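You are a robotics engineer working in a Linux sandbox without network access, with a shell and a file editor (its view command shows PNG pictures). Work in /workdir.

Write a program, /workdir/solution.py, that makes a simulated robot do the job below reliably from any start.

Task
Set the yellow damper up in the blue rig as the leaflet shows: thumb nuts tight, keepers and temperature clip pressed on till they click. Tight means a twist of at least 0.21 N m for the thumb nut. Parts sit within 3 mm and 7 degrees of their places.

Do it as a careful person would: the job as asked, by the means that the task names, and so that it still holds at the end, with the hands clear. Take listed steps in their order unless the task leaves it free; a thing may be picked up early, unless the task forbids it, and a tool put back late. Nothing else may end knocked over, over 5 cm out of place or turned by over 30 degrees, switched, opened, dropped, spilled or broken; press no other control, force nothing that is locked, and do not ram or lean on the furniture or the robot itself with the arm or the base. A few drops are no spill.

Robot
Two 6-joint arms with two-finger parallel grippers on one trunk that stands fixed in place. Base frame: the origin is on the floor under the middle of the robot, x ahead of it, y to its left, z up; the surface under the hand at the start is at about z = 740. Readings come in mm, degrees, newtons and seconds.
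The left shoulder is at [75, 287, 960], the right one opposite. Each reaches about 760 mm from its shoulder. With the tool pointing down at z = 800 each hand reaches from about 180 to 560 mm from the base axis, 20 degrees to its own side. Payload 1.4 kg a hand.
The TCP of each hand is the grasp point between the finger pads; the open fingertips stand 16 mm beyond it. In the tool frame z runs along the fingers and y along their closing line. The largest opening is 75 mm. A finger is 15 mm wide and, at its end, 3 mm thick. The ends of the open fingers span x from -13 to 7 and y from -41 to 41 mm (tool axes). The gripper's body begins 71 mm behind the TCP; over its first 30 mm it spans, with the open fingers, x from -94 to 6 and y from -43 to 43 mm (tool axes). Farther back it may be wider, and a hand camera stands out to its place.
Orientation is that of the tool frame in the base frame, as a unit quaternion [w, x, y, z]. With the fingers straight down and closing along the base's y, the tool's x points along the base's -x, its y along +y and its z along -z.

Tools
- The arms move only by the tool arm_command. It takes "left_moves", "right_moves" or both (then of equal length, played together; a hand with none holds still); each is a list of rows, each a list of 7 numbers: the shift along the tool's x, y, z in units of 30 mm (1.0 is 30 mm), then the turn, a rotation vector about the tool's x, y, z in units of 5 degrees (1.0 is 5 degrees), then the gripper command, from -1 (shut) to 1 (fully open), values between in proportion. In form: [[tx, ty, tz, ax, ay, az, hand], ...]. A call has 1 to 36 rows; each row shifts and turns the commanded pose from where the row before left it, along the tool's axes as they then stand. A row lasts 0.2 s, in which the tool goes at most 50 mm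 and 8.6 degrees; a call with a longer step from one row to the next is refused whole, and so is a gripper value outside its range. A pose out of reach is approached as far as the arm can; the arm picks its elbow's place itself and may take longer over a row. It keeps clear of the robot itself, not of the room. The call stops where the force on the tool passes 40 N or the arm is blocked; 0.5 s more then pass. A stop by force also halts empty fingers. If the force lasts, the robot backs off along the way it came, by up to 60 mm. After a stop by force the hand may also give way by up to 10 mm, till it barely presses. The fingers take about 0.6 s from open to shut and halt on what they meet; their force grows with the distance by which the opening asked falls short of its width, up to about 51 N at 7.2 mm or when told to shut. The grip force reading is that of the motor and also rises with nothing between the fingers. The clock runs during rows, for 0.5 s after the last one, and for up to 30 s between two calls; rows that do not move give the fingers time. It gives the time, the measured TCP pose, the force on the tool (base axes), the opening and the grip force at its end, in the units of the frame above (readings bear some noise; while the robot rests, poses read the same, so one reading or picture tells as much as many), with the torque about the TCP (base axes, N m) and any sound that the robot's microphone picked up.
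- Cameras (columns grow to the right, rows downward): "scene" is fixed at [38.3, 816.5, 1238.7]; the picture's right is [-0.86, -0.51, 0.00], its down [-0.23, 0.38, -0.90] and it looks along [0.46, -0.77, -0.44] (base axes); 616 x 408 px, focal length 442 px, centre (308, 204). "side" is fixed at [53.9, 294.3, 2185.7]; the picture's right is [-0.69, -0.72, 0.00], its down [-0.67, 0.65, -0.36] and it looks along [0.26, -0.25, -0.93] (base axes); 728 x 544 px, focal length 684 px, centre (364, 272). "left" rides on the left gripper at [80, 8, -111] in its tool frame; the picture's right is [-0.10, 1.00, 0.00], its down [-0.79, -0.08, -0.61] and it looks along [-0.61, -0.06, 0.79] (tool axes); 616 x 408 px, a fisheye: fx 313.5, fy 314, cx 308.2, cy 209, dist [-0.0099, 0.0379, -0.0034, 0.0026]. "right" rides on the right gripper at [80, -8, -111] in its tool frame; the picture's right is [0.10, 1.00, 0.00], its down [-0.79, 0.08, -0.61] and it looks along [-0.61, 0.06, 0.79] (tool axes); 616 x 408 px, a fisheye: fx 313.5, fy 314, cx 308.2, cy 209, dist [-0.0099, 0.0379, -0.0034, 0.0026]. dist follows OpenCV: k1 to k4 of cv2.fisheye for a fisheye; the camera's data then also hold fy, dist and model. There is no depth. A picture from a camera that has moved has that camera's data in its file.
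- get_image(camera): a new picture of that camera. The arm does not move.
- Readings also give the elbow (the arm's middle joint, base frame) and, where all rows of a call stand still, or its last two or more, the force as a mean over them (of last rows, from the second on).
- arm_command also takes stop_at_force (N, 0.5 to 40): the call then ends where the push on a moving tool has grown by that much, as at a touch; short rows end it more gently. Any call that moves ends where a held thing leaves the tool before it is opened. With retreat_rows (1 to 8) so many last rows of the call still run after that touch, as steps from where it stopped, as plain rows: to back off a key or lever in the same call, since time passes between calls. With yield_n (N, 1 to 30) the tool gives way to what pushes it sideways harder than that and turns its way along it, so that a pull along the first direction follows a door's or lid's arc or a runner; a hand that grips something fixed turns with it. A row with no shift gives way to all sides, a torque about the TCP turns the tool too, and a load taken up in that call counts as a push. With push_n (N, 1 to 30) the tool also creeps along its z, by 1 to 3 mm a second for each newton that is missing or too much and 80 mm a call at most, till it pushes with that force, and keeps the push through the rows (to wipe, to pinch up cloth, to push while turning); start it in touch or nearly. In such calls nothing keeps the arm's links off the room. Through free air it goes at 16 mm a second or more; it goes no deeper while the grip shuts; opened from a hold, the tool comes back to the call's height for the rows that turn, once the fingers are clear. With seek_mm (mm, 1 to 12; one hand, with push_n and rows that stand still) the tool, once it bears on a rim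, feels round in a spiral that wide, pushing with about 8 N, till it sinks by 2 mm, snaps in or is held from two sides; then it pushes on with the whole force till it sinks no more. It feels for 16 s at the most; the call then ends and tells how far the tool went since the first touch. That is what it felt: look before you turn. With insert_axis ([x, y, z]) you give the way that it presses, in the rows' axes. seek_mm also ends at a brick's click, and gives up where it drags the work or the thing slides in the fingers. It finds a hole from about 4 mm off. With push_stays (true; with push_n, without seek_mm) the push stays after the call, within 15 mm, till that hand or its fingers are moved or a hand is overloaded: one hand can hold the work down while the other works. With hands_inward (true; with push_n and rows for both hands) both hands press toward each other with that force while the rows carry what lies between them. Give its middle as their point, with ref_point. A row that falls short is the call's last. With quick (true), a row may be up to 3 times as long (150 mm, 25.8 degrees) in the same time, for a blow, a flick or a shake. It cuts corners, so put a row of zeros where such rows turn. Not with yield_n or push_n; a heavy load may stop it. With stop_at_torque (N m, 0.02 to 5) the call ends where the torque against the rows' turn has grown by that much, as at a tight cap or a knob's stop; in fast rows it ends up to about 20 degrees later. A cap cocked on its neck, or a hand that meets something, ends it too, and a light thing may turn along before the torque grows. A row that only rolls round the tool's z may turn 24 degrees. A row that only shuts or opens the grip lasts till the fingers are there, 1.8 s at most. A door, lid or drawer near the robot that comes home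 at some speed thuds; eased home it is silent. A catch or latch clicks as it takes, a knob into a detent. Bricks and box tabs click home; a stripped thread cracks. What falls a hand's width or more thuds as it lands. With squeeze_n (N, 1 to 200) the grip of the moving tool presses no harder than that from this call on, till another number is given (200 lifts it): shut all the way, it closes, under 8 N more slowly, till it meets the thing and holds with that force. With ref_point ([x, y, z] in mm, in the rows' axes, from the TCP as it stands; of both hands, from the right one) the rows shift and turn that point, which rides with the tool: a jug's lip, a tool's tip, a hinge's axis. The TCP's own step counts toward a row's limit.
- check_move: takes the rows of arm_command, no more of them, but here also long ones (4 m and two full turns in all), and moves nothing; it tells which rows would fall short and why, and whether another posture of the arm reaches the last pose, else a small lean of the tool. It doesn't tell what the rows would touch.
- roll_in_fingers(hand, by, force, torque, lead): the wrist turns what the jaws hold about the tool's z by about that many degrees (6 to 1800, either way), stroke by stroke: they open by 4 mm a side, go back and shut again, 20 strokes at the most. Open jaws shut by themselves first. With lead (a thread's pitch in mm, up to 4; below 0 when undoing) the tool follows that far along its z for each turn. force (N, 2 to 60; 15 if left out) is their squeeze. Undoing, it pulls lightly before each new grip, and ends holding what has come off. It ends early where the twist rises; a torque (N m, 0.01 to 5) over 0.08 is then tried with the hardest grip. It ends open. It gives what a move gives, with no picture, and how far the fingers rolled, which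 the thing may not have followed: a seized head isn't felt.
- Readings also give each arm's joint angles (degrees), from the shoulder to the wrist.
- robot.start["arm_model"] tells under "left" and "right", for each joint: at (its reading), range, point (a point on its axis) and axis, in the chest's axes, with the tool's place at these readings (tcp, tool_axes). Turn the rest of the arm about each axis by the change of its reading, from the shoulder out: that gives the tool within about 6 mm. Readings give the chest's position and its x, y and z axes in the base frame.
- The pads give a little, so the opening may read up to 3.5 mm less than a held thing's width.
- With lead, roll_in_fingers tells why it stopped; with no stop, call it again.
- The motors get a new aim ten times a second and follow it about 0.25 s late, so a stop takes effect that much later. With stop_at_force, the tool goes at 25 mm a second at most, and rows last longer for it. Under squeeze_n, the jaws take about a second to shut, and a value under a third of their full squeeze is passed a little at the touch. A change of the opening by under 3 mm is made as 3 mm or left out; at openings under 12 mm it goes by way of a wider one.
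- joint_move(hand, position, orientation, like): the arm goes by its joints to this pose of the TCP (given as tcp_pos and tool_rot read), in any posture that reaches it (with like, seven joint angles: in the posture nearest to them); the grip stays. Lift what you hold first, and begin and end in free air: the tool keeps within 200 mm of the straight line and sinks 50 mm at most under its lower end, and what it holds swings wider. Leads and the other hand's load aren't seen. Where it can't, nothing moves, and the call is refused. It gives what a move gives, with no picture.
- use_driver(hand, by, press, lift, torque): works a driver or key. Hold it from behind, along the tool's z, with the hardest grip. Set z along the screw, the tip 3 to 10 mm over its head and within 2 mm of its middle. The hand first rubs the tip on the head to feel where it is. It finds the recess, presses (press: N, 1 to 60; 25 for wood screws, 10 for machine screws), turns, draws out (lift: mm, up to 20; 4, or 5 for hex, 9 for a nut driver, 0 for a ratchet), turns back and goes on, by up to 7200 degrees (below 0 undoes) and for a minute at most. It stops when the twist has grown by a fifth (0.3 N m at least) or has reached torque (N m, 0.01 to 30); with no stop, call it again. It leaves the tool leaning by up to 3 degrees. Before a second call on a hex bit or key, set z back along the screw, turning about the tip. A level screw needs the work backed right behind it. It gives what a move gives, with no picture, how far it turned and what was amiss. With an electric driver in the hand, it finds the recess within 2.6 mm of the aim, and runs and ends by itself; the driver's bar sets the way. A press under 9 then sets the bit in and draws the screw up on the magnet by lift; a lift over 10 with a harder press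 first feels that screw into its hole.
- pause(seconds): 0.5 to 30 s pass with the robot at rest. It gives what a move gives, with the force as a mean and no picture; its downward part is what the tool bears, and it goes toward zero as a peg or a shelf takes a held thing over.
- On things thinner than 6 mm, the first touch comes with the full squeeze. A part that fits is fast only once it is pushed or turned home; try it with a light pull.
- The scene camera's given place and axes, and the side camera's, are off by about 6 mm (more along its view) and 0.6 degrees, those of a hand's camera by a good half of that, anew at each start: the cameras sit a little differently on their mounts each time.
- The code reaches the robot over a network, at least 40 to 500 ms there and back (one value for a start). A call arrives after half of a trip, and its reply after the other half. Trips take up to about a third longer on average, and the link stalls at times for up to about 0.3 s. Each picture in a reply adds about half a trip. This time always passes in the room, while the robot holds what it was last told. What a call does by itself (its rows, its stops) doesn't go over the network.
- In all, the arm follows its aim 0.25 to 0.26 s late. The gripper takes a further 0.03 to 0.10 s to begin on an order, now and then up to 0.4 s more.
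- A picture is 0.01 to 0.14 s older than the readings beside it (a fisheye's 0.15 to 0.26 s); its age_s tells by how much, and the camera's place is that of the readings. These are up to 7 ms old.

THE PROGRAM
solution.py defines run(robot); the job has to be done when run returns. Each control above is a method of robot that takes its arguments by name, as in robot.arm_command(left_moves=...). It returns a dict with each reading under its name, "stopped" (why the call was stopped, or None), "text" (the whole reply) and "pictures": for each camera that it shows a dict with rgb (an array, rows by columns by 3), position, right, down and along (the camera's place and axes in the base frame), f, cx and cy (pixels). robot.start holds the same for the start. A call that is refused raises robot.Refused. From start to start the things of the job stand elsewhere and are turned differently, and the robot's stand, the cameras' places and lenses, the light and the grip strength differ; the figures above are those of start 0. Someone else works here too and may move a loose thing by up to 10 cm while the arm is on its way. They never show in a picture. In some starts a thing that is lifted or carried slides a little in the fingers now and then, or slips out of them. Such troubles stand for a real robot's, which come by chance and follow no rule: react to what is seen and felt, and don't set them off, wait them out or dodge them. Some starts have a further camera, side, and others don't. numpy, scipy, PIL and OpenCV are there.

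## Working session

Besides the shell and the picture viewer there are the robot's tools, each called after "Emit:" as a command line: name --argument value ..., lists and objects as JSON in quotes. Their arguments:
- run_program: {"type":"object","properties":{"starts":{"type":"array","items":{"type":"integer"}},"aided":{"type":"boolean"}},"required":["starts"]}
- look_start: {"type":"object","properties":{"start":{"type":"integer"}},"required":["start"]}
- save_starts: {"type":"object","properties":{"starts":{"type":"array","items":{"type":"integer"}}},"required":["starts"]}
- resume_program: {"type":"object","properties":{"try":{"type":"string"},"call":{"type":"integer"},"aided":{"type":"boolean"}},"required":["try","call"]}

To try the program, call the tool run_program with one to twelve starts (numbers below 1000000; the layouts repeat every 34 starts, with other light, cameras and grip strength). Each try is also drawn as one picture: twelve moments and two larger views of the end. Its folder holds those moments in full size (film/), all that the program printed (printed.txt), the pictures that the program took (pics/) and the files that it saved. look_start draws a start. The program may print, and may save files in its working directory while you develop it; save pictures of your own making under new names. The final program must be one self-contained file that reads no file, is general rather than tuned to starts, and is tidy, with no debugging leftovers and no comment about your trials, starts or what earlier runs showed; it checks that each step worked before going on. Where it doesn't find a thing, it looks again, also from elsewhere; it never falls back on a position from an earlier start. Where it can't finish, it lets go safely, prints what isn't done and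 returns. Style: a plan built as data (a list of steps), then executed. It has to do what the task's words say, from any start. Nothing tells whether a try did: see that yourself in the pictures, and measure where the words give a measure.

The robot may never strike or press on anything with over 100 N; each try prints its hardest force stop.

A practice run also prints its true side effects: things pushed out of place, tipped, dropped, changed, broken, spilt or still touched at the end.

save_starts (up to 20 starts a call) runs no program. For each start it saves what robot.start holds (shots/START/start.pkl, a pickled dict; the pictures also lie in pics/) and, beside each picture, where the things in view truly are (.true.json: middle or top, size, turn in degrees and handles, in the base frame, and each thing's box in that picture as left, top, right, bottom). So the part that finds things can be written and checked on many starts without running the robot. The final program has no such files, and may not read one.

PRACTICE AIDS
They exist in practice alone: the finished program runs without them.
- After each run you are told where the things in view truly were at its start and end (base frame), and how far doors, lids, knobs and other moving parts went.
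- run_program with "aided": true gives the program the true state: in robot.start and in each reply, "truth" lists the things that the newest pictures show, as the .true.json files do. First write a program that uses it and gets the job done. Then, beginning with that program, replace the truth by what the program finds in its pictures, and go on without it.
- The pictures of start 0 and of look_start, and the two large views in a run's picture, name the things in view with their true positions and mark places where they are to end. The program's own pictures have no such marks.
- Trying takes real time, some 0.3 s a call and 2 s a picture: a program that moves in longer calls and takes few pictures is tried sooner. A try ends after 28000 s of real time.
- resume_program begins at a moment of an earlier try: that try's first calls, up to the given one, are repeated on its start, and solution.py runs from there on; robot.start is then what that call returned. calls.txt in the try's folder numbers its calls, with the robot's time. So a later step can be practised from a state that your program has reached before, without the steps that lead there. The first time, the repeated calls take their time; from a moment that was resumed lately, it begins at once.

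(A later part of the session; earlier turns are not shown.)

Emit:
run_program --starts '[36,46,49,53,55,59,66,52,54,56,58,50]' --aided true

```text
start 36: the program ran to its end; ended at 2556 s after 1312 calls; force stops 0; side effects: none; picture: runs/043_start36/film.png
truly, at the start (base frame, mm): load cell middle [674.0, 417.0, 775.0], turned 93.0 degrees; crosshead block middle [560.0, -320.0, 775.0], turned -103.0 degrees; test damper middle [344.0, 127.0, 758.0], turned 96.0 degrees; eye spacer middle [573.0, 545.0, 746.0], turned 60.0 degrees; eye bush middle [362.0, 377.0, 753.0], turned 10.0 degrees; eye washer middle [468.0, 428.0, 760.0], turned -114.0 degrees; load weight middle [653.0, -98.0, 747.0], turned 83.0 degrees; eye spacer middle [484.0, -292.0, 746.0], turned 97.0 degrees; eye bush middle [359.0, -54.0, 753.0], turned 70.0 degrees; eye washer middle [443.0, 373.0, 760.0], turned -114.0 degrees; load weight middle [395.0, -405.0, 747.0], turned 116.0 degrees; stroke sensor middle [427.0, 37.0, 748.0], turned -80.0 degrees; load saddle middle [644.0, -252.0, 762.0], turned -156.0 degrees; thumb nut middle [404.0, 537.0, 748.0], turned -90.0 degrees; sensor keeper middle [342.0, 492.0, 747.0], turned -162.0 degrees; thumb nut middle [349.0, -132.0, 748.0], turned 157.0 degrees
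truly, at the end (base frame, mm): load cell middle [564.0, 256.0, 795.0], turned -92.0 degrees; crosshead block middle [564.0, -38.0, 795.0], turned -89.0 degrees; test damper middle [564.0, 100.0, 802.0], turned -90.0 degrees; eye spacer middle [563.0, 225.0, 786.0], turned 20.0 degrees; eye bush middle [564.0, 225.0, 806.0], turned -62.0 degrees; eye washer middle [564.0, 225.0, 821.0], turned -39.0 degrees; load weight middle [653.0, -98.0, 747.0], turned 83.0 degrees; eye spacer middle [564.0, -25.0, 786.0], turned 126.0 degrees; eye bush middle [564.0, -25.0, 806.0], turned -1.0 degrees; eye washer middle [564.0, -25.0, 821.0], turned 171.0 degrees; load weight middle [395.0, -405.0, 747.0], turned 116.0 degrees; stroke sensor middle [499.0, 69.0, 778.0], turned -90.0 degrees; load saddle middle [644.0, -252.0, 762.0], turned -156.0 degrees; thumb nut middle [564.0, 225.0, 831.0], turned -35.0 degrees; sensor keeper middle [499.0, 170.0, 790.0], turned 117.0 degrees; thumb nut middle [564.0, -25.0, 831.0], turned -140.0 degrees
thumb nut tight on the crosshead pin: it isn't where it was
thumb nut tight on the crosshead pin: it isn't where it was
thumb nut tight on the crosshead pin: it isn't where it was
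thumb nut tight on the crosshead pin: it isn't where it was
keeper on the right stud: it slipped out of the fingers
keeper on the right stud: the fingers didn't shut on it as they should
keeper on the right stud: the fingers didn't shut on it as they should
keeper on the right stud: no hand can take it
keeper on the right stud: no hand can take it
keeper on the right stud: no hand can take it
FAILED 13

start 46: the program ran to its end; ended at 1807 s after 934 calls; force stops 0; side effects: none; picture: runs/043_start46/film.png
truly, at the start (base frame, mm): load cell middle [701.0, 452.0, 775.0], turned -147.0 degrees; crosshead block middle [781.0, -282.0, 775.0], turned -41.0 degrees; test damper middle [385.0, 137.0, 758.0], turned 75.0 degrees; eye spacer middle [739.0, 308.0, 746.0], turned -110.0 degrees; eye bush middle [446.0, 319.0, 753.0], turned 57.0 degrees; eye washer middle [549.0, 433.0, 760.0], turned -110.0 degrees; load weight middle [410.0, -317.0, 747.0], turned 117.0 degrees; eye spacer middle [493.0, -148.0, 746.0], turned 4.0 degrees; eye bush middle [425.0, -193.0, 753.0], turned 127.0 degrees; eye washer middle [529.0, 376.0, 760.0], turned -110.0 degrees; load weight middle [554.0, -264.0, 747.0], turned -150.0 degrees; stroke sensor middle [466.0, 80.0, 748.0], turned -92.0 degrees; load saddle middle [384.0, -76.0, 762.0], turned 112.0 degrees; thumb nut middle [512.0, 228.0, 748.0], turned -42.0 degrees; sensor keeper middle [397.0, 318.0, 747.0], turned -57.0 degrees; thumb nut middle [477.0, -81.0, 748.0], turned 153.0 degrees
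truly, at the end (base frame, mm): load cell middle [614.0, 256.0, 795.0], turned -92.0 degrees; crosshead block middle [615.0, -37.0, 795.0], turned -90.0 degrees; test damper middle [614.0, 100.0, 802.0], turned -90.0 degrees; eye spacer middle [614.0, 225.0, 786.0], turned -103.0 degrees; eye bush middle [613.0, 225.0, 806.0], turned 15.0 degrees; eye washer middle [613.0, 225.0, 821.0], turned -18.0 degrees; load weight middle [410.0, -317.0, 747.0], turned 117.0 degrees; eye spacer middle [616.0, -25.0, 786.0], turned 12.0 degrees; eye bush middle [615.0, -25.0, 806.0], turned 97.0 degrees; eye washer middle [615.0, -25.0, 821.0], turned -150.0 degrees; load weight middle [554.0, -264.0, 747.0], turned -150.0 degrees; stroke sensor middle [466.0, 80.0, 748.0], turned -92.0 degrees; load saddle middle [384.0, -76.0, 762.0], turned 112.0 degrees; thumb nut middle [561.0, 210.0, 762.0], turned -44.0 degrees; sensor keeper middle [397.0, 318.0, 747.0], turned -57.0 degrees; thumb nut middle [613.0, 225.0, 831.0], turned -77.0 degrees
washer on the crosshead pin: it has slid too far in the fingers
thumb nut tight on the load cell pin: stopped in row 6 (left hand): the held thing left the tool; the commanded pose is now the measured one
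thumb nut tight on the crosshead pin: it is nowhere to be seen
thumb nut tight on the crosshead pin: it is nowhere to be seen
thumb nut tight on the crosshead pin: no hand can take it
thumb nut tight on the crosshead pin: no hand can take it
thumb nut tight on the crosshead pin: no hand can take it
thumb nut tight on the crosshead pin: no hand can take it
FAILED 10

start 49: the program ran to its end; ended at 3007 s after 1458 calls; force stops 0; side effects: none; picture: runs/043_start49/film.png
truly, at the start (base frame, mm): load cell middle [637.0, 449.0, 775.0], turned 86.0 degrees; crosshead block middle [721.0, -313.0, 775.0], turned 79.0 degrees; test damper middle [428.0, -20.0, 758.0], turned -100.0 degrees; eye spacer middle [461.0, 424.0, 746.0], turned -165.0 degrees; eye bush middle [360.0, 387.0, 753.0], turned 11.0 degrees; eye washer middle [534.0, 460.0, 760.0], turned -68.0 degrees; load weight middle [389.0, -291.0, 747.0], turned -30.0 degrees; eye spacer middle [471.0, -205.0, 746.0], turned 109.0 degrees; eye bush middle [506.0, -78.0, 753.0], turned 81.0 degrees; eye washer middle [557.0, 404.0, 760.0], turned -68.0 degrees; load weight middle [630.0, -419.0, 747.0], turned 12.0 degrees; stroke sensor middle [510.0, 85.0, 748.0], turned 85.0 degrees; load saddle middle [575.0, -213.0, 762.0], turned 0.0 degrees; thumb nut middle [366.0, 271.0, 748.0], turned -57.0 degrees; sensor keeper middle [716.0, 220.0, 747.0], turned 166.0 degrees; thumb nut middle [525.0, -330.0, 748.0], turned -101.0 degrees
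truly, at the end (base frame, mm): load cell middle [614.0, 256.0, 795.0], turned -91.0 degrees; crosshead block middle [614.0, -38.0, 795.0], turned -89.0 degrees; test damper middle [615.0, 100.0, 802.0], turned -90.0 degrees; eye spacer middle [614.0, 225.0, 786.0], turned 165.0 degrees; eye bush middle [614.0, 225.0, 806.0], turned -115.0 degrees; eye washer middle [614.0, 225.0, 821.0], turned -162.0 degrees; load weight middle [616.0, 104.0, 839.0], turned 15.0 degrees; eye spacer middle [615.0, -25.0, 786.0], turned 154.0 degrees; eye bush middle [615.0, -25.0, 806.0], turned 89.0 degrees; eye washer middle [614.0, -26.0, 821.0], turned -6.0 degrees; load weight middle [616.0, 105.0, 853.0], turned 112.0 degrees; stroke sensor middle [549.0, 70.0, 778.0], turned -90.0 degrees; load saddle middle [615.0, 105.0, 842.0], turned 90.0 degrees; thumb nut middle [614.0, 225.0, 831.0], turned 69.0 degrees; sensor keeper middle [549.0, 170.0, 790.0], turned 121.0 degrees; thumb nut middle [614.0, -25.0, 831.0], turned -31.0 degrees
load cell on its pad: something is in the hand's way
load cell on its pad: something is in the hand's way
bush in the eye on the crosshead pin: it isn't where it was

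start 53: the program ran to its end; ended at 2167 s after 1144 calls; force stops 0; side effects: none; picture: runs/043_start53/film.png
truly, at the start (base frame, mm): load cell middle [674.0, 429.0, 775.0], turned 55.0 degrees; crosshead block middle [462.0, -273.0, 775.0], turned 151.0 degrees; test damper middle [343.0, 135.0, 758.0], turned -85.0 degrees; eye spacer middle [408.0, 291.0, 746.0], turned -169.0 degrees; eye bush middle [701.0, 511.0, 753.0], turned -94.0 degrees; eye washer middle [548.0, 523.0, 760.0], turned -73.0 degrees; load weight middle [607.0, -216.0, 747.0], turned -168.0 degrees; eye spacer middle [406.0, 144.0, 746.0], turned -172.0 degrees; eye bush middle [308.0, -84.0, 753.0], turned 122.0 degrees; eye washer middle [565.0, 466.0, 760.0], turned -73.0 degrees; load weight middle [459.0, -177.0, 747.0], turned 97.0 degrees; stroke sensor middle [586.0, 228.0, 748.0], turned -88.0 degrees; load saddle middle [611.0, -62.0, 762.0], turned -173.0 degrees; thumb nut middle [381.0, 350.0, 748.0], turned 158.0 degrees; sensor keeper middle [367.0, 483.0, 747.0], turned 69.0 degrees; thumb nut middle [327.0, -218.0, 748.0], turned -105.0 degrees
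truly, at the end (base frame, mm): load cell middle [515.0, 306.0, 795.0], turned -91.0 degrees; crosshead block middle [515.0, 12.0, 795.0], turned -90.0 degrees; test damper middle [515.0, 149.0, 802.0], turned -90.0 degrees; eye spacer middle [514.0, 275.0, 786.0], turned -169.0 degrees; eye bush middle [514.0, 274.0, 806.0], turned 172.0 degrees; eye washer middle [514.0, 275.0, 821.0], turned -79.0 degrees; load weight middle [515.0, 155.0, 853.0], turned -133.0 degrees; eye spacer middle [515.0, 25.0, 786.0], turned 160.0 degrees; eye bush middle [515.0, 24.0, 806.0], turned 149.0 degrees; eye washer middle [514.0, 25.0, 821.0], turned -123.0 degrees; load weight middle [516.0, 155.0, 839.0], turned 112.0 degrees; stroke sensor middle [449.0, 120.0, 778.0], turned -90.0 degrees; load saddle middle [515.0, 155.0, 842.0], turned -90.0 degrees; thumb nut middle [514.0, 275.0, 831.0], turned -108.0 degrees; sensor keeper middle [449.0, 220.0, 790.0], turned 9.0 degrees; thumb nut middle [515.0, 25.0, 831.0], turned 40.0 degrees
keeper on the right stud: it isn't where it was

start 55: the program ran to its end; ended at 2477 s after 1345 calls; force stops 4, the hardest at 47 N; side effects: none; picture: runs/043_start55/film.png
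truly, at the start (base frame, mm): load cell middle [621.0, 481.0, 775.0], turned 117.0 degrees; crosshead block middle [622.0, -274.0, 775.0], turned 8.0 degrees; test damper middle [219.0, 129.0, 758.0], turned -69.0 degrees; eye spacer middle [459.0, 496.0, 746.0], turned 75.0 degrees; eye bush middle [519.0, 431.0, 753.0], turned 59.0 degrees; eye washer middle [304.0, 410.0, 760.0], turned -109.0 degrees; load weight middle [482.0, -181.0, 747.0], turned -7.0 degrees; eye spacer middle [297.0, -231.0, 746.0], turned -151.0 degrees; eye bush middle [215.0, -184.0, 753.0], turned 125.0 degrees; eye washer middle [284.0, 354.0, 760.0], turned -109.0 degrees; load weight middle [369.0, -183.0, 747.0], turned -105.0 degrees; stroke sensor middle [320.0, 130.0, 748.0], turned -90.0 degrees; load saddle middle [323.0, -325.0, 762.0], turned -119.0 degrees; thumb nut middle [283.0, 493.0, 748.0], turned -127.0 degrees; sensor keeper middle [354.0, 153.0, 747.0], turned -152.0 degrees; thumb nut middle [267.0, -113.0, 748.0], turned 133.0 degrees
truly, at the end (base frame, mm): load cell middle [464.0, 306.0, 795.0], turned -91.0 degrees; crosshead block middle [465.0, 13.0, 795.0], turned -91.0 degrees; test damper middle [465.0, 149.0, 802.0], turned -89.0 degrees; eye spacer middle [464.0, 275.0, 786.0], turned 45.0 degrees; eye bush middle [463.0, 274.0, 806.0], turned -70.0 degrees; eye washer middle [464.0, 275.0, 821.0], turned 25.0 degrees; load weight middle [482.0, -181.0, 747.0], turned -7.0 degrees; eye spacer middle [466.0, 25.0, 786.0], turned -172.0 degrees; eye bush middle [466.0, 25.0, 806.0], turned -89.0 degrees; eye washer middle [466.0, 25.0, 821.0], turned 7.0 degrees; load weight middle [369.0, -183.0, 747.0], turned -105.0 degrees; stroke sensor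 middle [399.0, 119.0, 778.0], turned -90.0 degrees; load saddle middle [244.0, -268.0, 762.0], turned -120.0 degrees; thumb nut middle [464.0, 275.0, 831.0], turned -100.0 degrees; sensor keeper middle [399.0, 220.0, 790.0], turned 163.0 degrees; thumb nut middle [465.0, 25.0, 831.0], turned -46.0 degrees
load cell on its pad: stopped in row 6 (left hand): the held thing left the tool; the commanded pose is now the measured one
damper on both pins: something is in the hand's way
temperature clip on the green band: it didn't click
temperature clip on the green band: it didn't click
temperature clip on the green band: it didn't click
temperature clip on the green band: it is nowhere to be seen
temperature clip on the green band: it is nowhere to be seen
temperature clip on the green band: it is nowhere to be seen
FAILED 14

start 59: the program ran to its end; ended at 2558 s after 1382 calls; force stops 0; side effects: none; picture: runs/043_start59/film.png
truly, at the start (base frame, mm): load cell middle [632.0, 474.0, 775.0], turned 145.0 degrees; crosshead block middle [688.0, -155.0, 775.0], turned -179.0 degrees; test damper middle [330.0, 27.0, 758.0], turned -88.0 degrees; eye spacer middle [335.0, 369.0, 746.0], turned -148.0 degrees; eye bush middle [600.0, 368.0, 753.0], turned 22.0 degrees; eye washer middle [496.0, 461.0, 760.0], turned -110.0 degrees; load weight middle [418.0, -178.0, 747.0], turned 51.0 degrees; eye spacer middle [430.0, -253.0, 746.0], turned 78.0 degrees; eye bush middle [344.0, -175.0, 753.0], turned -79.0 degrees; eye washer middle [476.0, 405.0, 760.0], turned -110.0 degrees; load weight middle [552.0, -342.0, 747.0], turned -115.0 degrees; stroke sensor middle [419.0, 168.0, 748.0], turned -93.0 degrees; load saddle middle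 [480.0, -446.0, 762.0], turned 135.0 degrees; thumb nut middle [374.0, 497.0, 748.0], turned -80.0 degrees; sensor keeper middle [451.0, 336.0, 747.0], turned -88.0 degrees; thumb nut middle [528.0, -262.0, 748.0], turned -80.0 degrees
truly, at the end (base frame, mm): load cell middle [564.0, 256.0, 795.0], turned -92.0 degrees; crosshead block middle [564.0, -38.0, 795.0], turned -89.0 degrees; test damper middle [564.0, 99.0, 802.0], turned -90.0 degrees; eye spacer middle [564.0, 225.0, 786.0], turned 148.0 degrees; eye bush middle [564.0, 225.0, 806.0], turned -32.0 degrees; eye washer middle [563.0, 225.0, 821.0], turned 61.0 degrees; load weight middle [565.0, 105.0, 839.0], turned 76.0 degrees; eye spacer middle [564.0, -25.0, 786.0], turned 104.0 degrees; eye bush middle [564.0, -25.0, 806.0], turned -121.0 degrees; eye washer middle [564.0, -26.0, 821.0], turned -84.0 degrees; load weight middle [564.0, 105.0, 853.0], turned -59.0 degrees; stroke sensor middle [499.0, 70.0, 778.0], turned -90.0 degrees; load saddle middle [565.0, 105.0, 842.0], turned -90.0 degrees; thumb nut middle [563.0, 225.0, 831.0], turned -35.0 degrees; sensor keeper middle [499.0, 170.0, 790.0], turned -104.0 degrees; thumb nut middle [564.0, -25.0, 831.0], turned 41.0 degrees
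load cell on its pad: it isn't where it was
temperature clip on the green band: it didn't click
temperature clip on the green band: it didn't click
temperature clip on the green band: it didn't click

start 66: the program ran to its end; ended at 1444 s after 753 calls; force stops 0; side effects: none; picture: runs/043_start66/film.png
truly, at the start (base frame, mm): load cell middle [545.0, 522.0, 775.0], turned -86.0 degrees; crosshead block middle [628.0, -176.0, 775.0], turned 22.0 degrees; test damper middle [328.0, 50.0, 758.0], turned -93.0 degrees; eye spacer middle [265.0, -20.0, 746.0], turned -151.0 degrees; eye bush middle [346.0, 487.0, 753.0], turned 64.0 degrees; eye washer middle [457.0, 451.0, 760.0], turned -86.0 degrees; load weight middle [284.0, -315.0, 747.0], turned 31.0 degrees; eye spacer middle [470.0, -334.0, 746.0], turned 23.0 degrees; eye bush middle [531.0, -310.0, 753.0], turned 168.0 degrees; eye washer middle [462.0, 392.0, 760.0], turned -86.0 degrees; load weight middle [760.0, -219.0, 747.0], turned 176.0 degrees; stroke sensor middle [393.0, 118.0, 748.0], turned 92.0 degrees; load saddle middle [455.0, -230.0, 762.0], turned -164.0 degrees; thumb nut middle [568.0, 376.0, 748.0], turned -9.0 degrees; sensor keeper middle [569.0, 420.0, 747.0], turned 56.0 degrees; thumb nut middle [515.0, -241.0, 748.0], turned 70.0 degrees
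truly, at the end (base frame, mm): load cell middle [514.0, 256.0, 795.0], turned -92.0 degrees; crosshead block middle [516.0, -37.0, 795.0], turned -91.0 degrees; test damper middle [514.0, 100.0, 802.0], turned -90.0 degrees; eye spacer middle [513.0, 225.0, 786.0], turned -90.0 degrees; eye bush middle [514.0, 225.0, 806.0], turned -31.0 degrees; eye washer middle [513.0, 225.0, 821.0], turned -19.0 degrees; load weight middle [284.0, -315.0, 747.0], turned 31.0 degrees; eye spacer middle [515.0, -25.0, 786.0], turned 57.0 degrees; eye bush middle [515.0, -25.0, 806.0], turned -150.0 degrees; eye washer middle [515.0, -25.0, 821.0], turned -141.0 degrees; load weight middle [760.0, -219.0, 747.0], turned 176.0 degrees; stroke sensor middle [393.0, 118.0, 748.0], turned 92.0 degrees; load saddle middle [455.0, -230.0, 762.0], turned -164.0 degrees; thumb nut middle [513.0, 225.0, 831.0], turned 78.0 degrees; sensor keeper middle [569.0, 420.0, 747.0], turned 56.0 degrees; thumb nut middle [515.0, -241.0, 748.0], turned 73.0 degrees
bush in the eye on the crosshead pin: it slipped out of the fingers
thumb nut tight on the crosshead pin: it slipped out of the fingers
thumb nut tight on the crosshead pin: it isn't where it was
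thumb nut tight on the crosshead pin: it isn't where it was
thumb nut tight on the crosshead pin: it isn't where it was
thumb nut tight on the crosshead pin: it isn't where it was
thumb nut tight on the crosshead pin: it isn't where it was
FAILED 10

start 52: the program ran to its end; ended at 2321 s after 1207 calls; force stops 0; side effects: none; picture: runs/043_start52/film.png
truly, at the start (base frame, mm): load cell middle [343.0, 420.0, 775.0], turned 176.0 degrees; crosshead block middle [669.0, -129.0, 775.0], turned 98.0 degrees; test damper middle [285.0, 44.0, 758.0], turned -85.0 degrees; eye spacer middle [267.0, 334.0, 746.0], turned 111.0 degrees; eye bush middle [372.0, 493.0, 753.0], turned -133.0 degrees; eye washer middle [490.0, 447.0, 760.0], turned -108.0 degrees; load weight middle [400.0, -208.0, 747.0], turned 31.0 degrees; eye spacer middle [363.0, -5.0, 746.0], turned -168.0 degrees; eye bush middle [722.0, -297.0, 753.0], turned 109.0 degrees; eye washer middle [471.0, 390.0, 760.0], turned -108.0 degrees; load weight middle [566.0, -381.0, 747.0], turned -142.0 degrees; stroke sensor middle [373.0, 169.0, 748.0], turned 88.0 degrees; load saddle middle [501.0, -214.0, 762.0], turned -76.0 degrees; thumb nut middle [419.0, 564.0, 748.0], turned 67.0 degrees; sensor keeper middle [606.0, 48.0, 747.0], turned -76.0 degrees; thumb nut middle [594.0, -243.0, 748.0], turned -100.0 degrees
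truly, at the end (base frame, mm): load cell middle [515.0, 256.0, 795.0], turned -91.0 degrees; crosshead block middle [515.0, -38.0, 795.0], turned -90.0 degrees; test damper middle [513.0, 100.0, 802.0], turned -90.0 degrees; eye spacer middle [514.0, 225.0, 786.0], turned 23.0 degrees; eye bush middle [514.0, 225.0, 806.0], turned 115.0 degrees; eye washer middle [514.0, 225.0, 821.0], turned 87.0 degrees; load weight middle [516.0, 106.0, 839.0], turned 51.0 degrees; eye spacer middle [514.0, -25.0, 786.0], turned 169.0 degrees; eye bush middle [514.0, -25.0, 806.0], turned 148.0 degrees; eye washer middle [514.0, -25.0, 821.0], turned -23.0 degrees; load weight middle [515.0, 106.0, 853.0], turned -83.0 degrees; stroke sensor middle [449.0, 70.0, 778.0], turned -90.0 degrees; load saddle middle [515.0, 105.0, 842.0], turned -90.0 degrees; thumb nut middle [514.0, 225.0, 831.0], turned 126.0 degrees; sensor keeper middle [449.0, 170.0, 790.0], turned -61.0 degrees; thumb nut middle [514.0, -25.0, 831.0], turned 37.0 degrees
crosshead on the carriage: stopped in row 8 (right hand): the held thing left the tool; the commanded pose is now the measured one
second weight on the saddle: it isn't where it was

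start 54: the program ran to its end; ended at 2146 s after 1202 calls; force stops 2, the hardest at 48 N; side effects: none; picture: runs/043_start54/film.png
truly, at the start (base frame, mm): load cell middle [573.0, 467.0, 775.0], turned 80.0 degrees; crosshead block middle [308.0, -262.0, 775.0], turned 145.0 degrees; test damper middle [215.0, 38.0, 758.0], turned -86.0 degrees; eye spacer middle [279.0, 463.0, 746.0], turned 33.0 degrees; eye bush middle [260.0, 287.0, 753.0], turned 50.0 degrees; eye washer middle [404.0, 487.0, 760.0], turned -60.0 degrees; load weight middle [193.0, -388.0, 747.0], turned 150.0 degrees; eye spacer middle [457.0, -206.0, 746.0], turned -76.0 degrees; eye bush middle [213.0, -208.0, 753.0], turned -66.0 degrees; eye washer middle [434.0, 435.0, 760.0], turned -60.0 degrees; load weight middle [485.0, -274.0, 747.0], turned -20.0 degrees; stroke sensor middle [269.0, 119.0, 748.0], turned -89.0 degrees; load saddle middle [390.0, -364.0, 762.0], turned 134.0 degrees; thumb nut middle [353.0, 364.0, 748.0], turned 169.0 degrees; thumb nut middle [217.0, -275.0, 748.0], turned -44.0 degrees; sensor keeper middle [359.0, -194.0, 747.0], turned 96.0 degrees
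truly, at the end (base frame, mm): load cell middle [415.0, 256.0, 795.0], turned -91.0 degrees; crosshead block middle [415.0, -38.0, 795.0], turned -90.0 degrees; test damper middle [414.0, 99.0, 802.0], turned -90.0 degrees; eye spacer middle [414.0, 224.0, 786.0], turned -48.0 degrees; eye bush middle [414.0, 224.0, 806.0], turned 27.0 degrees; eye washer middle [413.0, 224.0, 821.0], turned -108.0 degrees; load weight middle [414.0, 105.0, 853.0], turned -46.0 degrees; eye spacer middle [415.0, -26.0, 786.0], turned 0.0 degrees; eye bush middle [415.0, -26.0, 806.0], turned 57.0 degrees; eye washer middle [414.0, -26.0, 821.0], turned 153.0 degrees; load weight middle [415.0, 105.0, 839.0], turned 20.0 degrees; stroke sensor middle [350.0, 70.0, 778.0], turned -90.0 degrees; load saddle middle [414.0, 104.0, 842.0], turned -90.0 degrees; thumb nut middle [414.0, 225.0, 831.0], turned -139.0 degrees; sensor keeper middle [349.0, 170.0, 790.0], turned 170.0 degrees; thumb nut middle [415.0, -25.0, 831.0], turned 128.0 degrees
keeper on the left stud: it didn't click

start 56: the program ran to its end; ended at 2184 s after 1124 calls; force stops 0; side effects: none; picture: runs/043_start56/film.png
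truly, at the start (base frame, mm): load cell middle [383.0, 231.0, 775.0], turned -88.0 degrees; crosshead block middle [614.0, -297.0, 775.0], turned 17.0 degrees; test damper middle [301.0, 39.0, 758.0], turned -89.0 degrees; eye spacer middle [618.0, 202.0, 746.0], turned -143.0 degrees; eye bush middle [623.0, 74.0, 753.0], turned 170.0 degrees; eye washer middle [375.0, 419.0, 760.0], turned -67.0 degrees; load weight middle [357.0, -382.0, 747.0], turned 37.0 degrees; eye spacer middle [371.0, -166.0, 746.0], turned -133.0 degrees; eye bush middle [475.0, -252.0, 753.0], turned 67.0 degrees; eye washer middle [399.0, 364.0, 760.0], turned -67.0 degrees; load weight middle [471.0, -350.0, 747.0], turned 35.0 degrees; stroke sensor middle [350.0, 23.0, 748.0], turned 87.0 degrees; load saddle middle [367.0, -248.0, 762.0], turned -87.0 degrees; thumb nut middle [452.0, 542.0, 748.0], turned 62.0 degrees; sensor keeper middle [416.0, 95.0, 747.0], turned -75.0 degrees; thumb nut middle [615.0, -166.0, 748.0], turned -160.0 degrees
truly, at the end (base frame, mm): load cell middle [514.0, 256.0, 795.0], turned -91.0 degrees; crosshead block middle [515.0, -37.0, 795.0], turned -90.0 degrees; test damper middle [515.0, 100.0, 802.0], turned -90.0 degrees; eye spacer middle [514.0, 225.0, 786.0], turned -172.0 degrees; eye bush middle [514.0, 225.0, 806.0], turned 121.0 degrees; eye washer middle [513.0, 225.0, 821.0], turned -164.0 degrees; load weight middle [515.0, 104.0, 853.0], turned 152.0 degrees; eye spacer middle [515.0, -25.0, 786.0], turned -140.0 degrees; eye bush middle [515.0, -25.0, 806.0], turned 88.0 degrees; eye washer middle [514.0, -25.0, 821.0], turned -85.0 degrees; load weight middle [515.0, 104.0, 839.0], turned 115.0 degrees; stroke sensor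 middle [449.0, 70.0, 778.0], turned -90.0 degrees; load saddle middle [515.0, 104.0, 842.0], turned -90.0 degrees; thumb nut middle [514.0, 225.0, 831.0], turned 126.0 degrees; sensor keeper middle [449.0, 170.0, 790.0], turned -164.0 degrees; thumb nut middle [515.0, -25.0, 831.0], turned -56.0 degrees
spacer on the load cell pin: something is in the hand's way

start 58: the program ran to its end; ended at 2037 s after 1030 calls; force stops 0; side effects: none; picture: runs/043_start58/film.png
truly, at the start (base frame, mm): load cell middle [295.0, 498.0, 775.0], turned 72.0 degrees; crosshead block middle [678.0, -283.0, 775.0], turned 0.0 degrees; test damper middle [269.0, 48.0, 758.0], turned 90.0 degrees; eye spacer middle [409.0, 105.0, 746.0], turned 159.0 degrees; eye bush middle [473.0, 403.0, 753.0], turned 97.0 degrees; eye washer middle [389.0, 454.0, 760.0], turned -93.0 degrees; load weight middle [271.0, -351.0, 747.0], turned -80.0 degrees; eye spacer middle [332.0, -183.0, 746.0], turned 102.0 degrees; eye bush middle [633.0, 4.0, 753.0], turned -10.0 degrees; eye washer middle [386.0, 394.0, 760.0], turned -93.0 degrees; load weight middle [423.0, -208.0, 747.0], turned 76.0 degrees; stroke sensor middle [339.0, 11.0, 748.0], turned -103.0 degrees; load saddle middle [633.0, -184.0, 762.0], turned 22.0 degrees; thumb nut middle [314.0, 346.0, 748.0], turned -123.0 degrees; sensor keeper middle [587.0, 323.0, 747.0], turned -26.0 degrees; thumb nut middle [452.0, -303.0, 748.0], turned 27.0 degrees
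truly, at the end (base frame, mm): load cell middle [516.0, 256.0, 795.0], turned -88.0 degrees; crosshead block middle [515.0, -37.0, 795.0], turned -90.0 degrees; test damper middle [516.0, 98.0, 802.0], turned -90.0 degrees; eye spacer middle [517.0, 225.0, 786.0], turned 146.0 degrees; eye bush middle [517.0, 224.0, 806.0], turned 0.0 degrees; eye washer middle [389.0, 454.0, 760.0], turned -93.0 degrees; load weight middle [271.0, -351.0, 747.0], turned -80.0 degrees; eye spacer middle [515.0, -24.0, 786.0], turned 77.0 degrees; eye bush middle [671.0, -146.0, 753.0], turned -116.0 degrees; eye washer middle [386.0, 394.0, 760.0], turned -93.0 degrees; load weight middle [423.0, -208.0, 747.0], turned 76.0 degrees; stroke sensor middle [339.0, 11.0, 748.0], turned -103.0 degrees; load saddle middle [633.0, -184.0, 762.0], turned 22.0 degrees; thumb nut middle [314.0, 346.0, 748.0], turned -123.0 degrees; sensor keeper middle [587.0, 323.0, 747.0], turned -26.0 degrees; thumb nut middle [452.0, -303.0, 748.0], turned 27.0 degrees
damper on both pins: the fingers didn't shut on it as they should
bush in the eye on the crosshead pin: it doesn't sit in its place
bush in the eye on the crosshead pin: it is nowhere to be seen
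bush in the eye on the crosshead pin: it is nowhere to be seen
bush in the eye on the crosshead pin: it is nowhere to be seen
bush in the eye on the crosshead pin: it is nowhere to be seen
bush in the eye on the crosshead pin: it is nowhere to be seen
FAILED 6

start 50: the program ran to its end; ended at 2042 s after 1002 calls; force stops 0; side effects: none; picture: runs/043_start50/film.png
truly, at the start (base frame, mm): load cell middle [612.0, 429.0, 775.0], turned 172.0 degrees; crosshead block middle [545.0, -318.0, 775.0], turned -11.0 degrees; test damper middle [242.0, 81.0, 758.0], turned -105.0 degrees; eye spacer middle [238.0, 261.0, 746.0], turned -176.0 degrees; eye bush middle [508.0, 423.0, 753.0], turned 67.0 degrees; eye washer middle [351.0, 377.0, 760.0], turned -75.0 degrees; load weight middle [443.0, -429.0, 747.0], turned -94.0 degrees; eye spacer middle [314.0, -118.0, 746.0], turned 72.0 degrees; eye bush middle [542.0, -189.0, 753.0], turned 79.0 degrees; eye washer middle [366.0, 319.0, 760.0], turned -75.0 degrees; load weight middle [432.0, -325.0, 747.0], turned -65.0 degrees; stroke sensor middle [341.0, 49.0, 748.0], turned -91.0 degrees; load saddle middle [295.0, -406.0, 762.0], turned -37.0 degrees; thumb nut middle [471.0, 352.0, 748.0], turned -39.0 degrees; sensor keeper middle [224.0, 342.0, 747.0], turned 93.0 degrees; thumb nut middle [250.0, -241.0, 748.0], turned 58.0 degrees
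truly, at the end (base frame, mm): load cell middle [465.0, 206.0, 795.0], turned -89.0 degrees; crosshead block middle [465.0, -88.0, 795.0], turned -91.0 degrees; test damper middle [465.0, 50.0, 802.0], turned -90.0 degrees; eye spacer middle [466.0, 175.0, 786.0], turned -149.0 degrees; eye bush middle [466.0, 176.0, 806.0], turned -32.0 degrees; eye washer middle [467.0, 176.0, 821.0], turned -148.0 degrees; load weight middle [466.0, 55.0, 853.0], turned -29.0 degrees; eye spacer middle [466.0, -75.0, 786.0], turned 37.0 degrees; eye bush middle [465.0, -75.0, 806.0], turned -35.0 degrees; eye washer middle [465.0, -75.0, 821.0], turned 21.0 degrees; load weight middle [465.0, 55.0, 839.0], turned -15.0 degrees; stroke sensor middle [400.0, 20.0, 778.0], turned -90.0 degrees; load saddle middle [465.0, 55.0, 842.0], turned 90.0 degrees; thumb nut middle [466.0, 175.0, 831.0], turned 48.0 degrees; sensor keeper middle [399.0, 120.0, 790.0], turned -38.0 degrees; thumb nut middle [465.0, -75.0, 831.0], turned -106.0 degrees
```

```bash
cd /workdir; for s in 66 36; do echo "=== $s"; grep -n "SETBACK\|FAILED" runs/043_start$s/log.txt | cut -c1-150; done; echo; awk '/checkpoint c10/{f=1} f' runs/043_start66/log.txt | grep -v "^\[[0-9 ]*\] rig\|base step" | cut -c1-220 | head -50
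```

```text
=== 66
114:[362 674] SETBACK it slipped out of the fingers
200:[688 1313] SETBACK it slipped out of the fingers
207:[703 1339] SETBACK it isn't where it was
214:[715 1363] SETBACK it isn't where it was
221:[727 1387] SETBACK it isn't where it was
228:[739 1412] SETBACK it isn't where it was
235:[751 1436] SETBACK it isn't where it was
236:[751 1436] STEP 10 FAILED cpu 18.66 [([513.0, 225.0, 831.0], 78.0, 0, [823.0, 839.0]), ([515.0, -241.0, 748.0], 73.0, 0, [740.0, 756.0])]
=== 36
237:[687 1373] SETBACK it isn't where it was
241:[699 1399] SETBACK it isn't where it was
245:[711 1420] SETBACK it isn't where it was
249:[723 1440] SETBACK it isn't where it was
357:[1085 2108] SETBACK it slipped out of the fingers
365:[1107 2150] SETBACK the fingers didn't shut on it as they should
373:[1137 2205] SETBACK the fingers didn't shut on it as they should
381:[1310 2545] SETBACK no hand can take it
382:[1310 2545] SETBACK no hand can take it
383:[1310 2545] SETBACK no hand can take it
384:[1310 2545] STEP 13 FAILED cpu 25.12 [([499.0, 170.0, 790.0], 117.0, 0, [782.0, 797.0])]

[674 1282] checkpoint c10
[674 1282] == thumb nut tight on the crosshead pin right 4.78 30 True 120.00 pitch 30.00 at [ 0.   0.  11.5] [  -0.05 -319.17    0.  ]
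[680 1298] pick look step [ 0.05  0.45 -0.06 -0.    0.   -0.  ] sup 0.49 n 157
[683 1304] shut 29.20 30 [-0.56  0.55 -0.65 -0.03  0.23  0.19]
[688 1313] SETBACK it slipped out of the fingers
[699 1331] after step [ 0.86  0.21 -1.81 -0.02  0.11 -0.  ] sup 0.41 n 260 [0.41, 0.41, 0.32, 0.3]
[699 1331] after step [ 0.86  0.21 -1.81 -0.02  0.11 -0.  ] sup 0.41 n 260 [0.41, 0.41, 0.32, 0.3]
[699 1331] == thumb nut tight on the crosshead pin right 5.72 30 True 120.00 pitch 24.89 at [ 0.  0. 13.] [   0.75 -102.57   81.19]
[703 1339] pick look step [-3.74 -3.68  0.01  0.    0.   -0.  ] sup 0.25 n 157
[703 1339] SETBACK it isn't where it was
[711 1356] after step [-0.37  1.28 -2.95 -0.27 -0.12  0.  ] sup 0.43 n 304 [0.43, 0.41, 0.25, 0.24]
[711 1356] after step [-0.37  1.28 -2.95 -0.27 -0.12  0.  ] sup 0.43 n 304 [0.43, 0.41, 0.25, 0.24]
[711 1356] == thumb nut tight on the crosshead pin right 5.76 30 True 120.00 pitch 29.94 at [-0.   0.  14.5] [  -0.48 -101.51   80.05]
[715 1363] pick look step [-1.7  -4.42  0.05  0.    0.   -0.  ] sup 0.23 n 158
[715 1363] SETBACK it isn't where it was
[723 1380] after step [-0.48  1.21 -3.12 -0.26 -0.09  0.  ] sup 0.45 n 304 [0.45, 0.4, 0.29, 0.28]
[723 1380] after step [-0.48  1.21 -3.12 -0.26 -0.09  0.  ] sup 0.45 n 304 [0.45, 0.4, 0.29, 0.28]
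[723 1380] == thumb nut tight on the crosshead pin right 5.75 30 True 120.00 pitch 29.93 at [-0.   0.  14.5] [  -0.58 -101.57   79.88]
[727 1387] pick look step [-0.9  -4.73  0.04  0.    0.   -0.  ] sup 0.21 n 158
[727 1387] SETBACK it isn't where it was
[735 1404] after step [-0.36  1.18 -3.28 -0.25 -0.12  0.  ] sup 0.46 n 304 [0.46, 0.42, 0.29, 0.27]
[735 1404] after step [-0.36  1.18 -3.28 -0.25 -0.12  0.  ] sup 0.46 n 304 [0.46, 0.42, 0.29, 0.27]
[735 1404] == thumb nut tight on the crosshead pin right 6.01 30 True 120.00 pitch 24.97 at [ 0.   0.  14.5] [  -0.46 -101.6    79.72]
[739 1412] pick look step [-0.2  -1.33 -0.63  0.   -0.    0.  ] sup 0.15 n 158
[739 1412] SETBACK it isn't where it was
[747 1429] after step [-0.24  1.11 -3.64 -0.22 -0.11  0.  ] sup 0.46 n 303 [0.46, 0.41, 0.28, 0.27]
[747 1429] after step [-0.24  1.11 -3.64 -0.22 -0.11  0.  ] sup 0.46 n 303 [0.46, 0.41, 0.28, 0.27]
[747 1429] == thumb nut tight on the crosshead pin right 6.93 30 True 90.00 pitch 19.98 at [ 0.   0.  14.5] [  -0.34 -101.68   79.36]
[751 1436] pick look step [ 0.14 -1.14 -0.31  0.   -0.    0.  ] sup 0.20 n 157
[751 1436] SETBACK it isn't where it was
[751 1436] STEP 10 FAILED cpu 18.66 [([513.0, 225.0, 831.0], 78.0, 0, [823.0, 839.0]), ([515.0, -241.0, 748.0], 73.0, 0, [740.0, 756.0])]
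```

```bash
cd /workdir; sed -n '/^683 /,/^689 /p' runs/043_start66/calls.log | cut -c1-230; echo; sed -n '/^355 /,/^363 /p' runs/043_start66/calls.log | cut -c1-230; for s in 46 55 52; do echo "== $s"; grep -B4 "left the tool" runs/043_start$s/calls.log | cut -c1-250; done; echo == 36;  sed -n '/^1074 /,/^1087 /p' runs/043_start36/calls.log | cut -c1-230
```

```text
683 arm_command 1303.5 right [507.7, -240.0, 764.9] F[-2.6, -0.8, 1.1] T[-0.07, 0.03, -0.03] w29.2 {'right_moves': 2} 
684 arm_command 1305.4 right [508.3, -240.0, 791.6] F[-0.4, 0.2, -2.0] T[-0.02, -0.07, -0.03] w30.4 {'right_moves': 6} 
685 joint_move 1306.2 right [509.0, -239.6, 793.0] F[-0.2, 0.2, -0.8] T[-0.03, 0.02, 0.03] w0.0 {} stopped (right hand): the held thing left the tool; the commanded pose is now the measured one
686 arm_command 1311.4 right [507.3, -25.0, 858.0] F[-5.7, -2.6, -0.8] T[-0.06, -0.05, -0.03] w0.0 {'right_moves': 22} 
687 pause 1312.6 right [507.3, -24.9, 858.0] F[-5.1, -2.5, -0.3] T[-0.04, -0.05, -0.05] w0.0 {'seconds': 0.5} 
689 arm_command 1314.1 right [503.7, -26.5, 851.0] F[1.5, 1.1, 1.6] T[-0.03, 0.04, 0.02] w0.0 {'right_moves': 3} 

355 arm_command 663.2 right [524.5, -309.4, 777.3] F[0.6, 0.8, 1.6] T[0.0, 0.05, -0.02] w39.6 {'right_moves': 5} 
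356 arm_command 664.9 right [525.7, -309.7, 776.6] F[-0.1, 0.4, 0.5] T[-0.02, 0.08, 0.02] w39.6 {'right_moves': 5} 
357 arm_command 666.1 right [525.8, -309.1, 776.3] F[-1.1, -0.7, 2.7] T[0.0, 0.02, 0.01] w27.2 {'right_moves': 2} 
358 arm_command 668.0 right [528.3, -309.4, 806.5] F[-0.1, -0.3, -2.2] T[-0.02, -0.03, -0.01] w27.6 {'right_moves': 6} 
359 joint_move 668.8 right [527.0, -309.2, 805.3] F[0.5, -0.3, -0.3] T[0.0, 0.0, -0.01] w0.0 {} stopped (right hand): the held thing left the tool; the commanded pose is now the measured one
360 arm_command 672.8 right [503.3, -22.0, 874.3] F[-4.4, -3.3, -1.7] T[0.09, -0.04, 0.05] w0.0 {'right_moves': 16} 
361 pause 673.9 right [503.0, -22.1, 874.3] F[-3.9, -2.7, 0.0] T[0.03, -0.04, 0.06] w0.0 {'seconds': 0.5} 
363 arm_command 675.5 right [498.1, -24.5, 865.3] F[0.3, 0.5, 1.2] T[-0.03, 0.04, -0.01] w0.0 {'right_moves': 3} 
== 46
523 arm_command 993.4 left [504.1, 228.1, 762.1] F[-2.2, -0.4, 1.2] T[-0.04, -0.03, 0.01] w40.8 {'left_moves': 5} 
524 arm_command 994.7 left [504.1, 228.6, 762.0] F[-1.3, 0.2, 1.9] T[-0.06, -0.07, 0.01] w28.6 {'left_moves': 2} 
525 arm_command 996.7 left [500.4, 230.1, 788.6] F[0.2, 0.4, -1.7] T[-0.04, -0.02, -0.02] w28.6 {'left_moves': 6} 
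526 joint_move 997.6 left [499.5, 230.0, 788.4] F[-0.8, 0.3, -1.8] T[-0.06, 0.0, 0.01] w28.6 {} 
527 arm_command 1000.0 left [563.3, 220.0, 863.5] F[-1.1, 0.2, -2.5] T[-0.07, -0.04, -0.06] w0.0 {'left_moves': 12} stopped in row 6 (left hand): the held thing left the tool; the commanded pose is now the measured one
== 55
111 pause 223.7 right [179.7, -558.7, 964.0] F[-0.2, 1.2, -0.8] T[-0.03, 0.02, -0.04] w75.0 {'seconds': 0.5} 
113 arm_command 225.8 left [411.7, 462.8, 782.8] F[0.7, 0.7, 2.2] T[-0.04, 0.01, 0.05] w46.0 {'left_moves': 6} 
114 arm_command 227.6 left [411.6, 461.1, 762.7] F[0.1, 0.8, 0.8] T[0.01, 0.01, 0.01] w46.0 {'left_moves': 6} 
115 arm_command 228.8 left [411.8, 461.2, 762.6] F[0.4, 0.0, 4.4] T[-0.17, 0.01, 0.0] w35.8 {'left_moves': 2} 
116 arm_command 230.7 left [416.2, 461.7, 796.6] F[-0.5, 0.6, -1.8] T[-0.01, -0.03, -0.01] w0.0 {'left_moves': 6} stopped in row 6 (left hand): the held thing left the tool; the commanded pose is now the measured one
== 52
147 arm_command 297.9 right [667.2, -141.3, 799.5] F[-5.2, -1.7, 0.4] T[-0.02, 0.03, 0.03] w19.5 {'right_moves': 5} 
148 arm_command 299.1 right [667.4, -141.3, 799.6] F[-3.5, -0.4, 1.9] T[-0.1, 0.13, -0.05] w9.1 {'right_moves': 2} 
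149 arm_command 301.2 right [667.5, -141.6, 822.7] F[-1.4, 0.2, -4.4] T[-0.04, -0.03, 0.0] w9.1 {'right_moves': 7} 
150 joint_move 302.1 right [666.8, -142.0, 822.8] F[0.1, -0.2, -3.8] T[-0.04, -0.03, 0.02] w9.1 {} 
151 arm_command 305.2 right [542.6, -83.0, 891.8] F[0.1, -0.1, -0.6] T[0.01, 0.01, 0.01] w0.0 {'right_moves': 18} stopped in row 8 (right hand): the held thing left the tool; the commanded pose is now the measured one
== 36
1074 arm_command 2088.1 right [495.3, -28.8, 821.8] F[4.0, 2.4, -0.7] T[0.0, -0.03, -0.03] w13.9 {'right_moves': 2} 
1075 pause 2089.3 right [495.2, -29.0, 822.1] F[4.7, 2.8, -0.6] T[0.0, -0.04, -0.07] w13.9 {'seconds': 0.5} 
1077 arm_command 2091.2 right [499.0, -25.4, 820.8] F[-5.8, -3.5, -0.1] T[0.0, -0.03, 0.01] w13.9 {'right_moves': 3} 
1078 arm_command 2093.0 right [501.9, -25.3, 821.4] F[-5.8, -2.7, 0.3] T[-0.02, 0.02, 0.0] w13.9 {'right_moves': 5} 
1079 arm_command 2094.9 right [504.3, -23.8, 813.6] F[-1.5, -0.9, 0.8] T[0.0, -0.03, -0.01] w13.9 {'right_moves': 6} 
1080 arm_command 2096.3 right [504.3, -23.6, 809.9] F[-3.3, -2.3, 1.6] T[0.05, -0.06, -0.03] w13.9 {'right_moves': 3} 
1081 arm_command 2099.0 right [505.0, -23.2, 809.6] F[-1.8, -0.3, 2.9] T[-0.02, -0.06, -0.04] w13.9 {'right_moves': 10} 
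1082 arm_command 2102.1 right [505.1, -23.4, 809.7] F[-1.5, -1.2, 1.0] T[0.01, -0.04, 0.01] w13.9 {'right_moves': 12} 
1083 arm_command 2104.5 right [503.6, -22.5, 808.6] F[0.6, 0.3, 5.9] T[0.0, 0.01, -0.01] w13.9 {'right_moves': 12} stops so far: 1 | stopped in row 9 (right hand): the arm was blocked; the commanded pose is now the measured one
1084 joint_move 2105.4 right [504.5, -22.3, 809.9] F[-2.2, -1.7, 0.8] T[0.02, -0.04, -0.02] w13.9 {} stops so far: 1
1085 arm_command 2107.9 right [506.4, -26.6, 789.3] F[3.0, 2.1, 14.6] T[0.08, -0.08, 0.03] w0.0 {'right_moves': 14} stops so far: 2 | stopped in row 9 (right hand): the arm was blocked; the commanded pose is now the measured one
1086 joint_move 2108.8 right [510.3, -25.1, 793.2] F[-0.1, 0.0, 0.7] T[0.04, -0.05, -0.02] w0.0 {} stops so far: 2
1087 arm_command 2110.2 right [510.6, -25.2, 793.4] F[-0.4, -0.6, -0.7] T[0.06, -0.03, -0.01] w0.0 {'right_moves': 3} stops so far: 2
```

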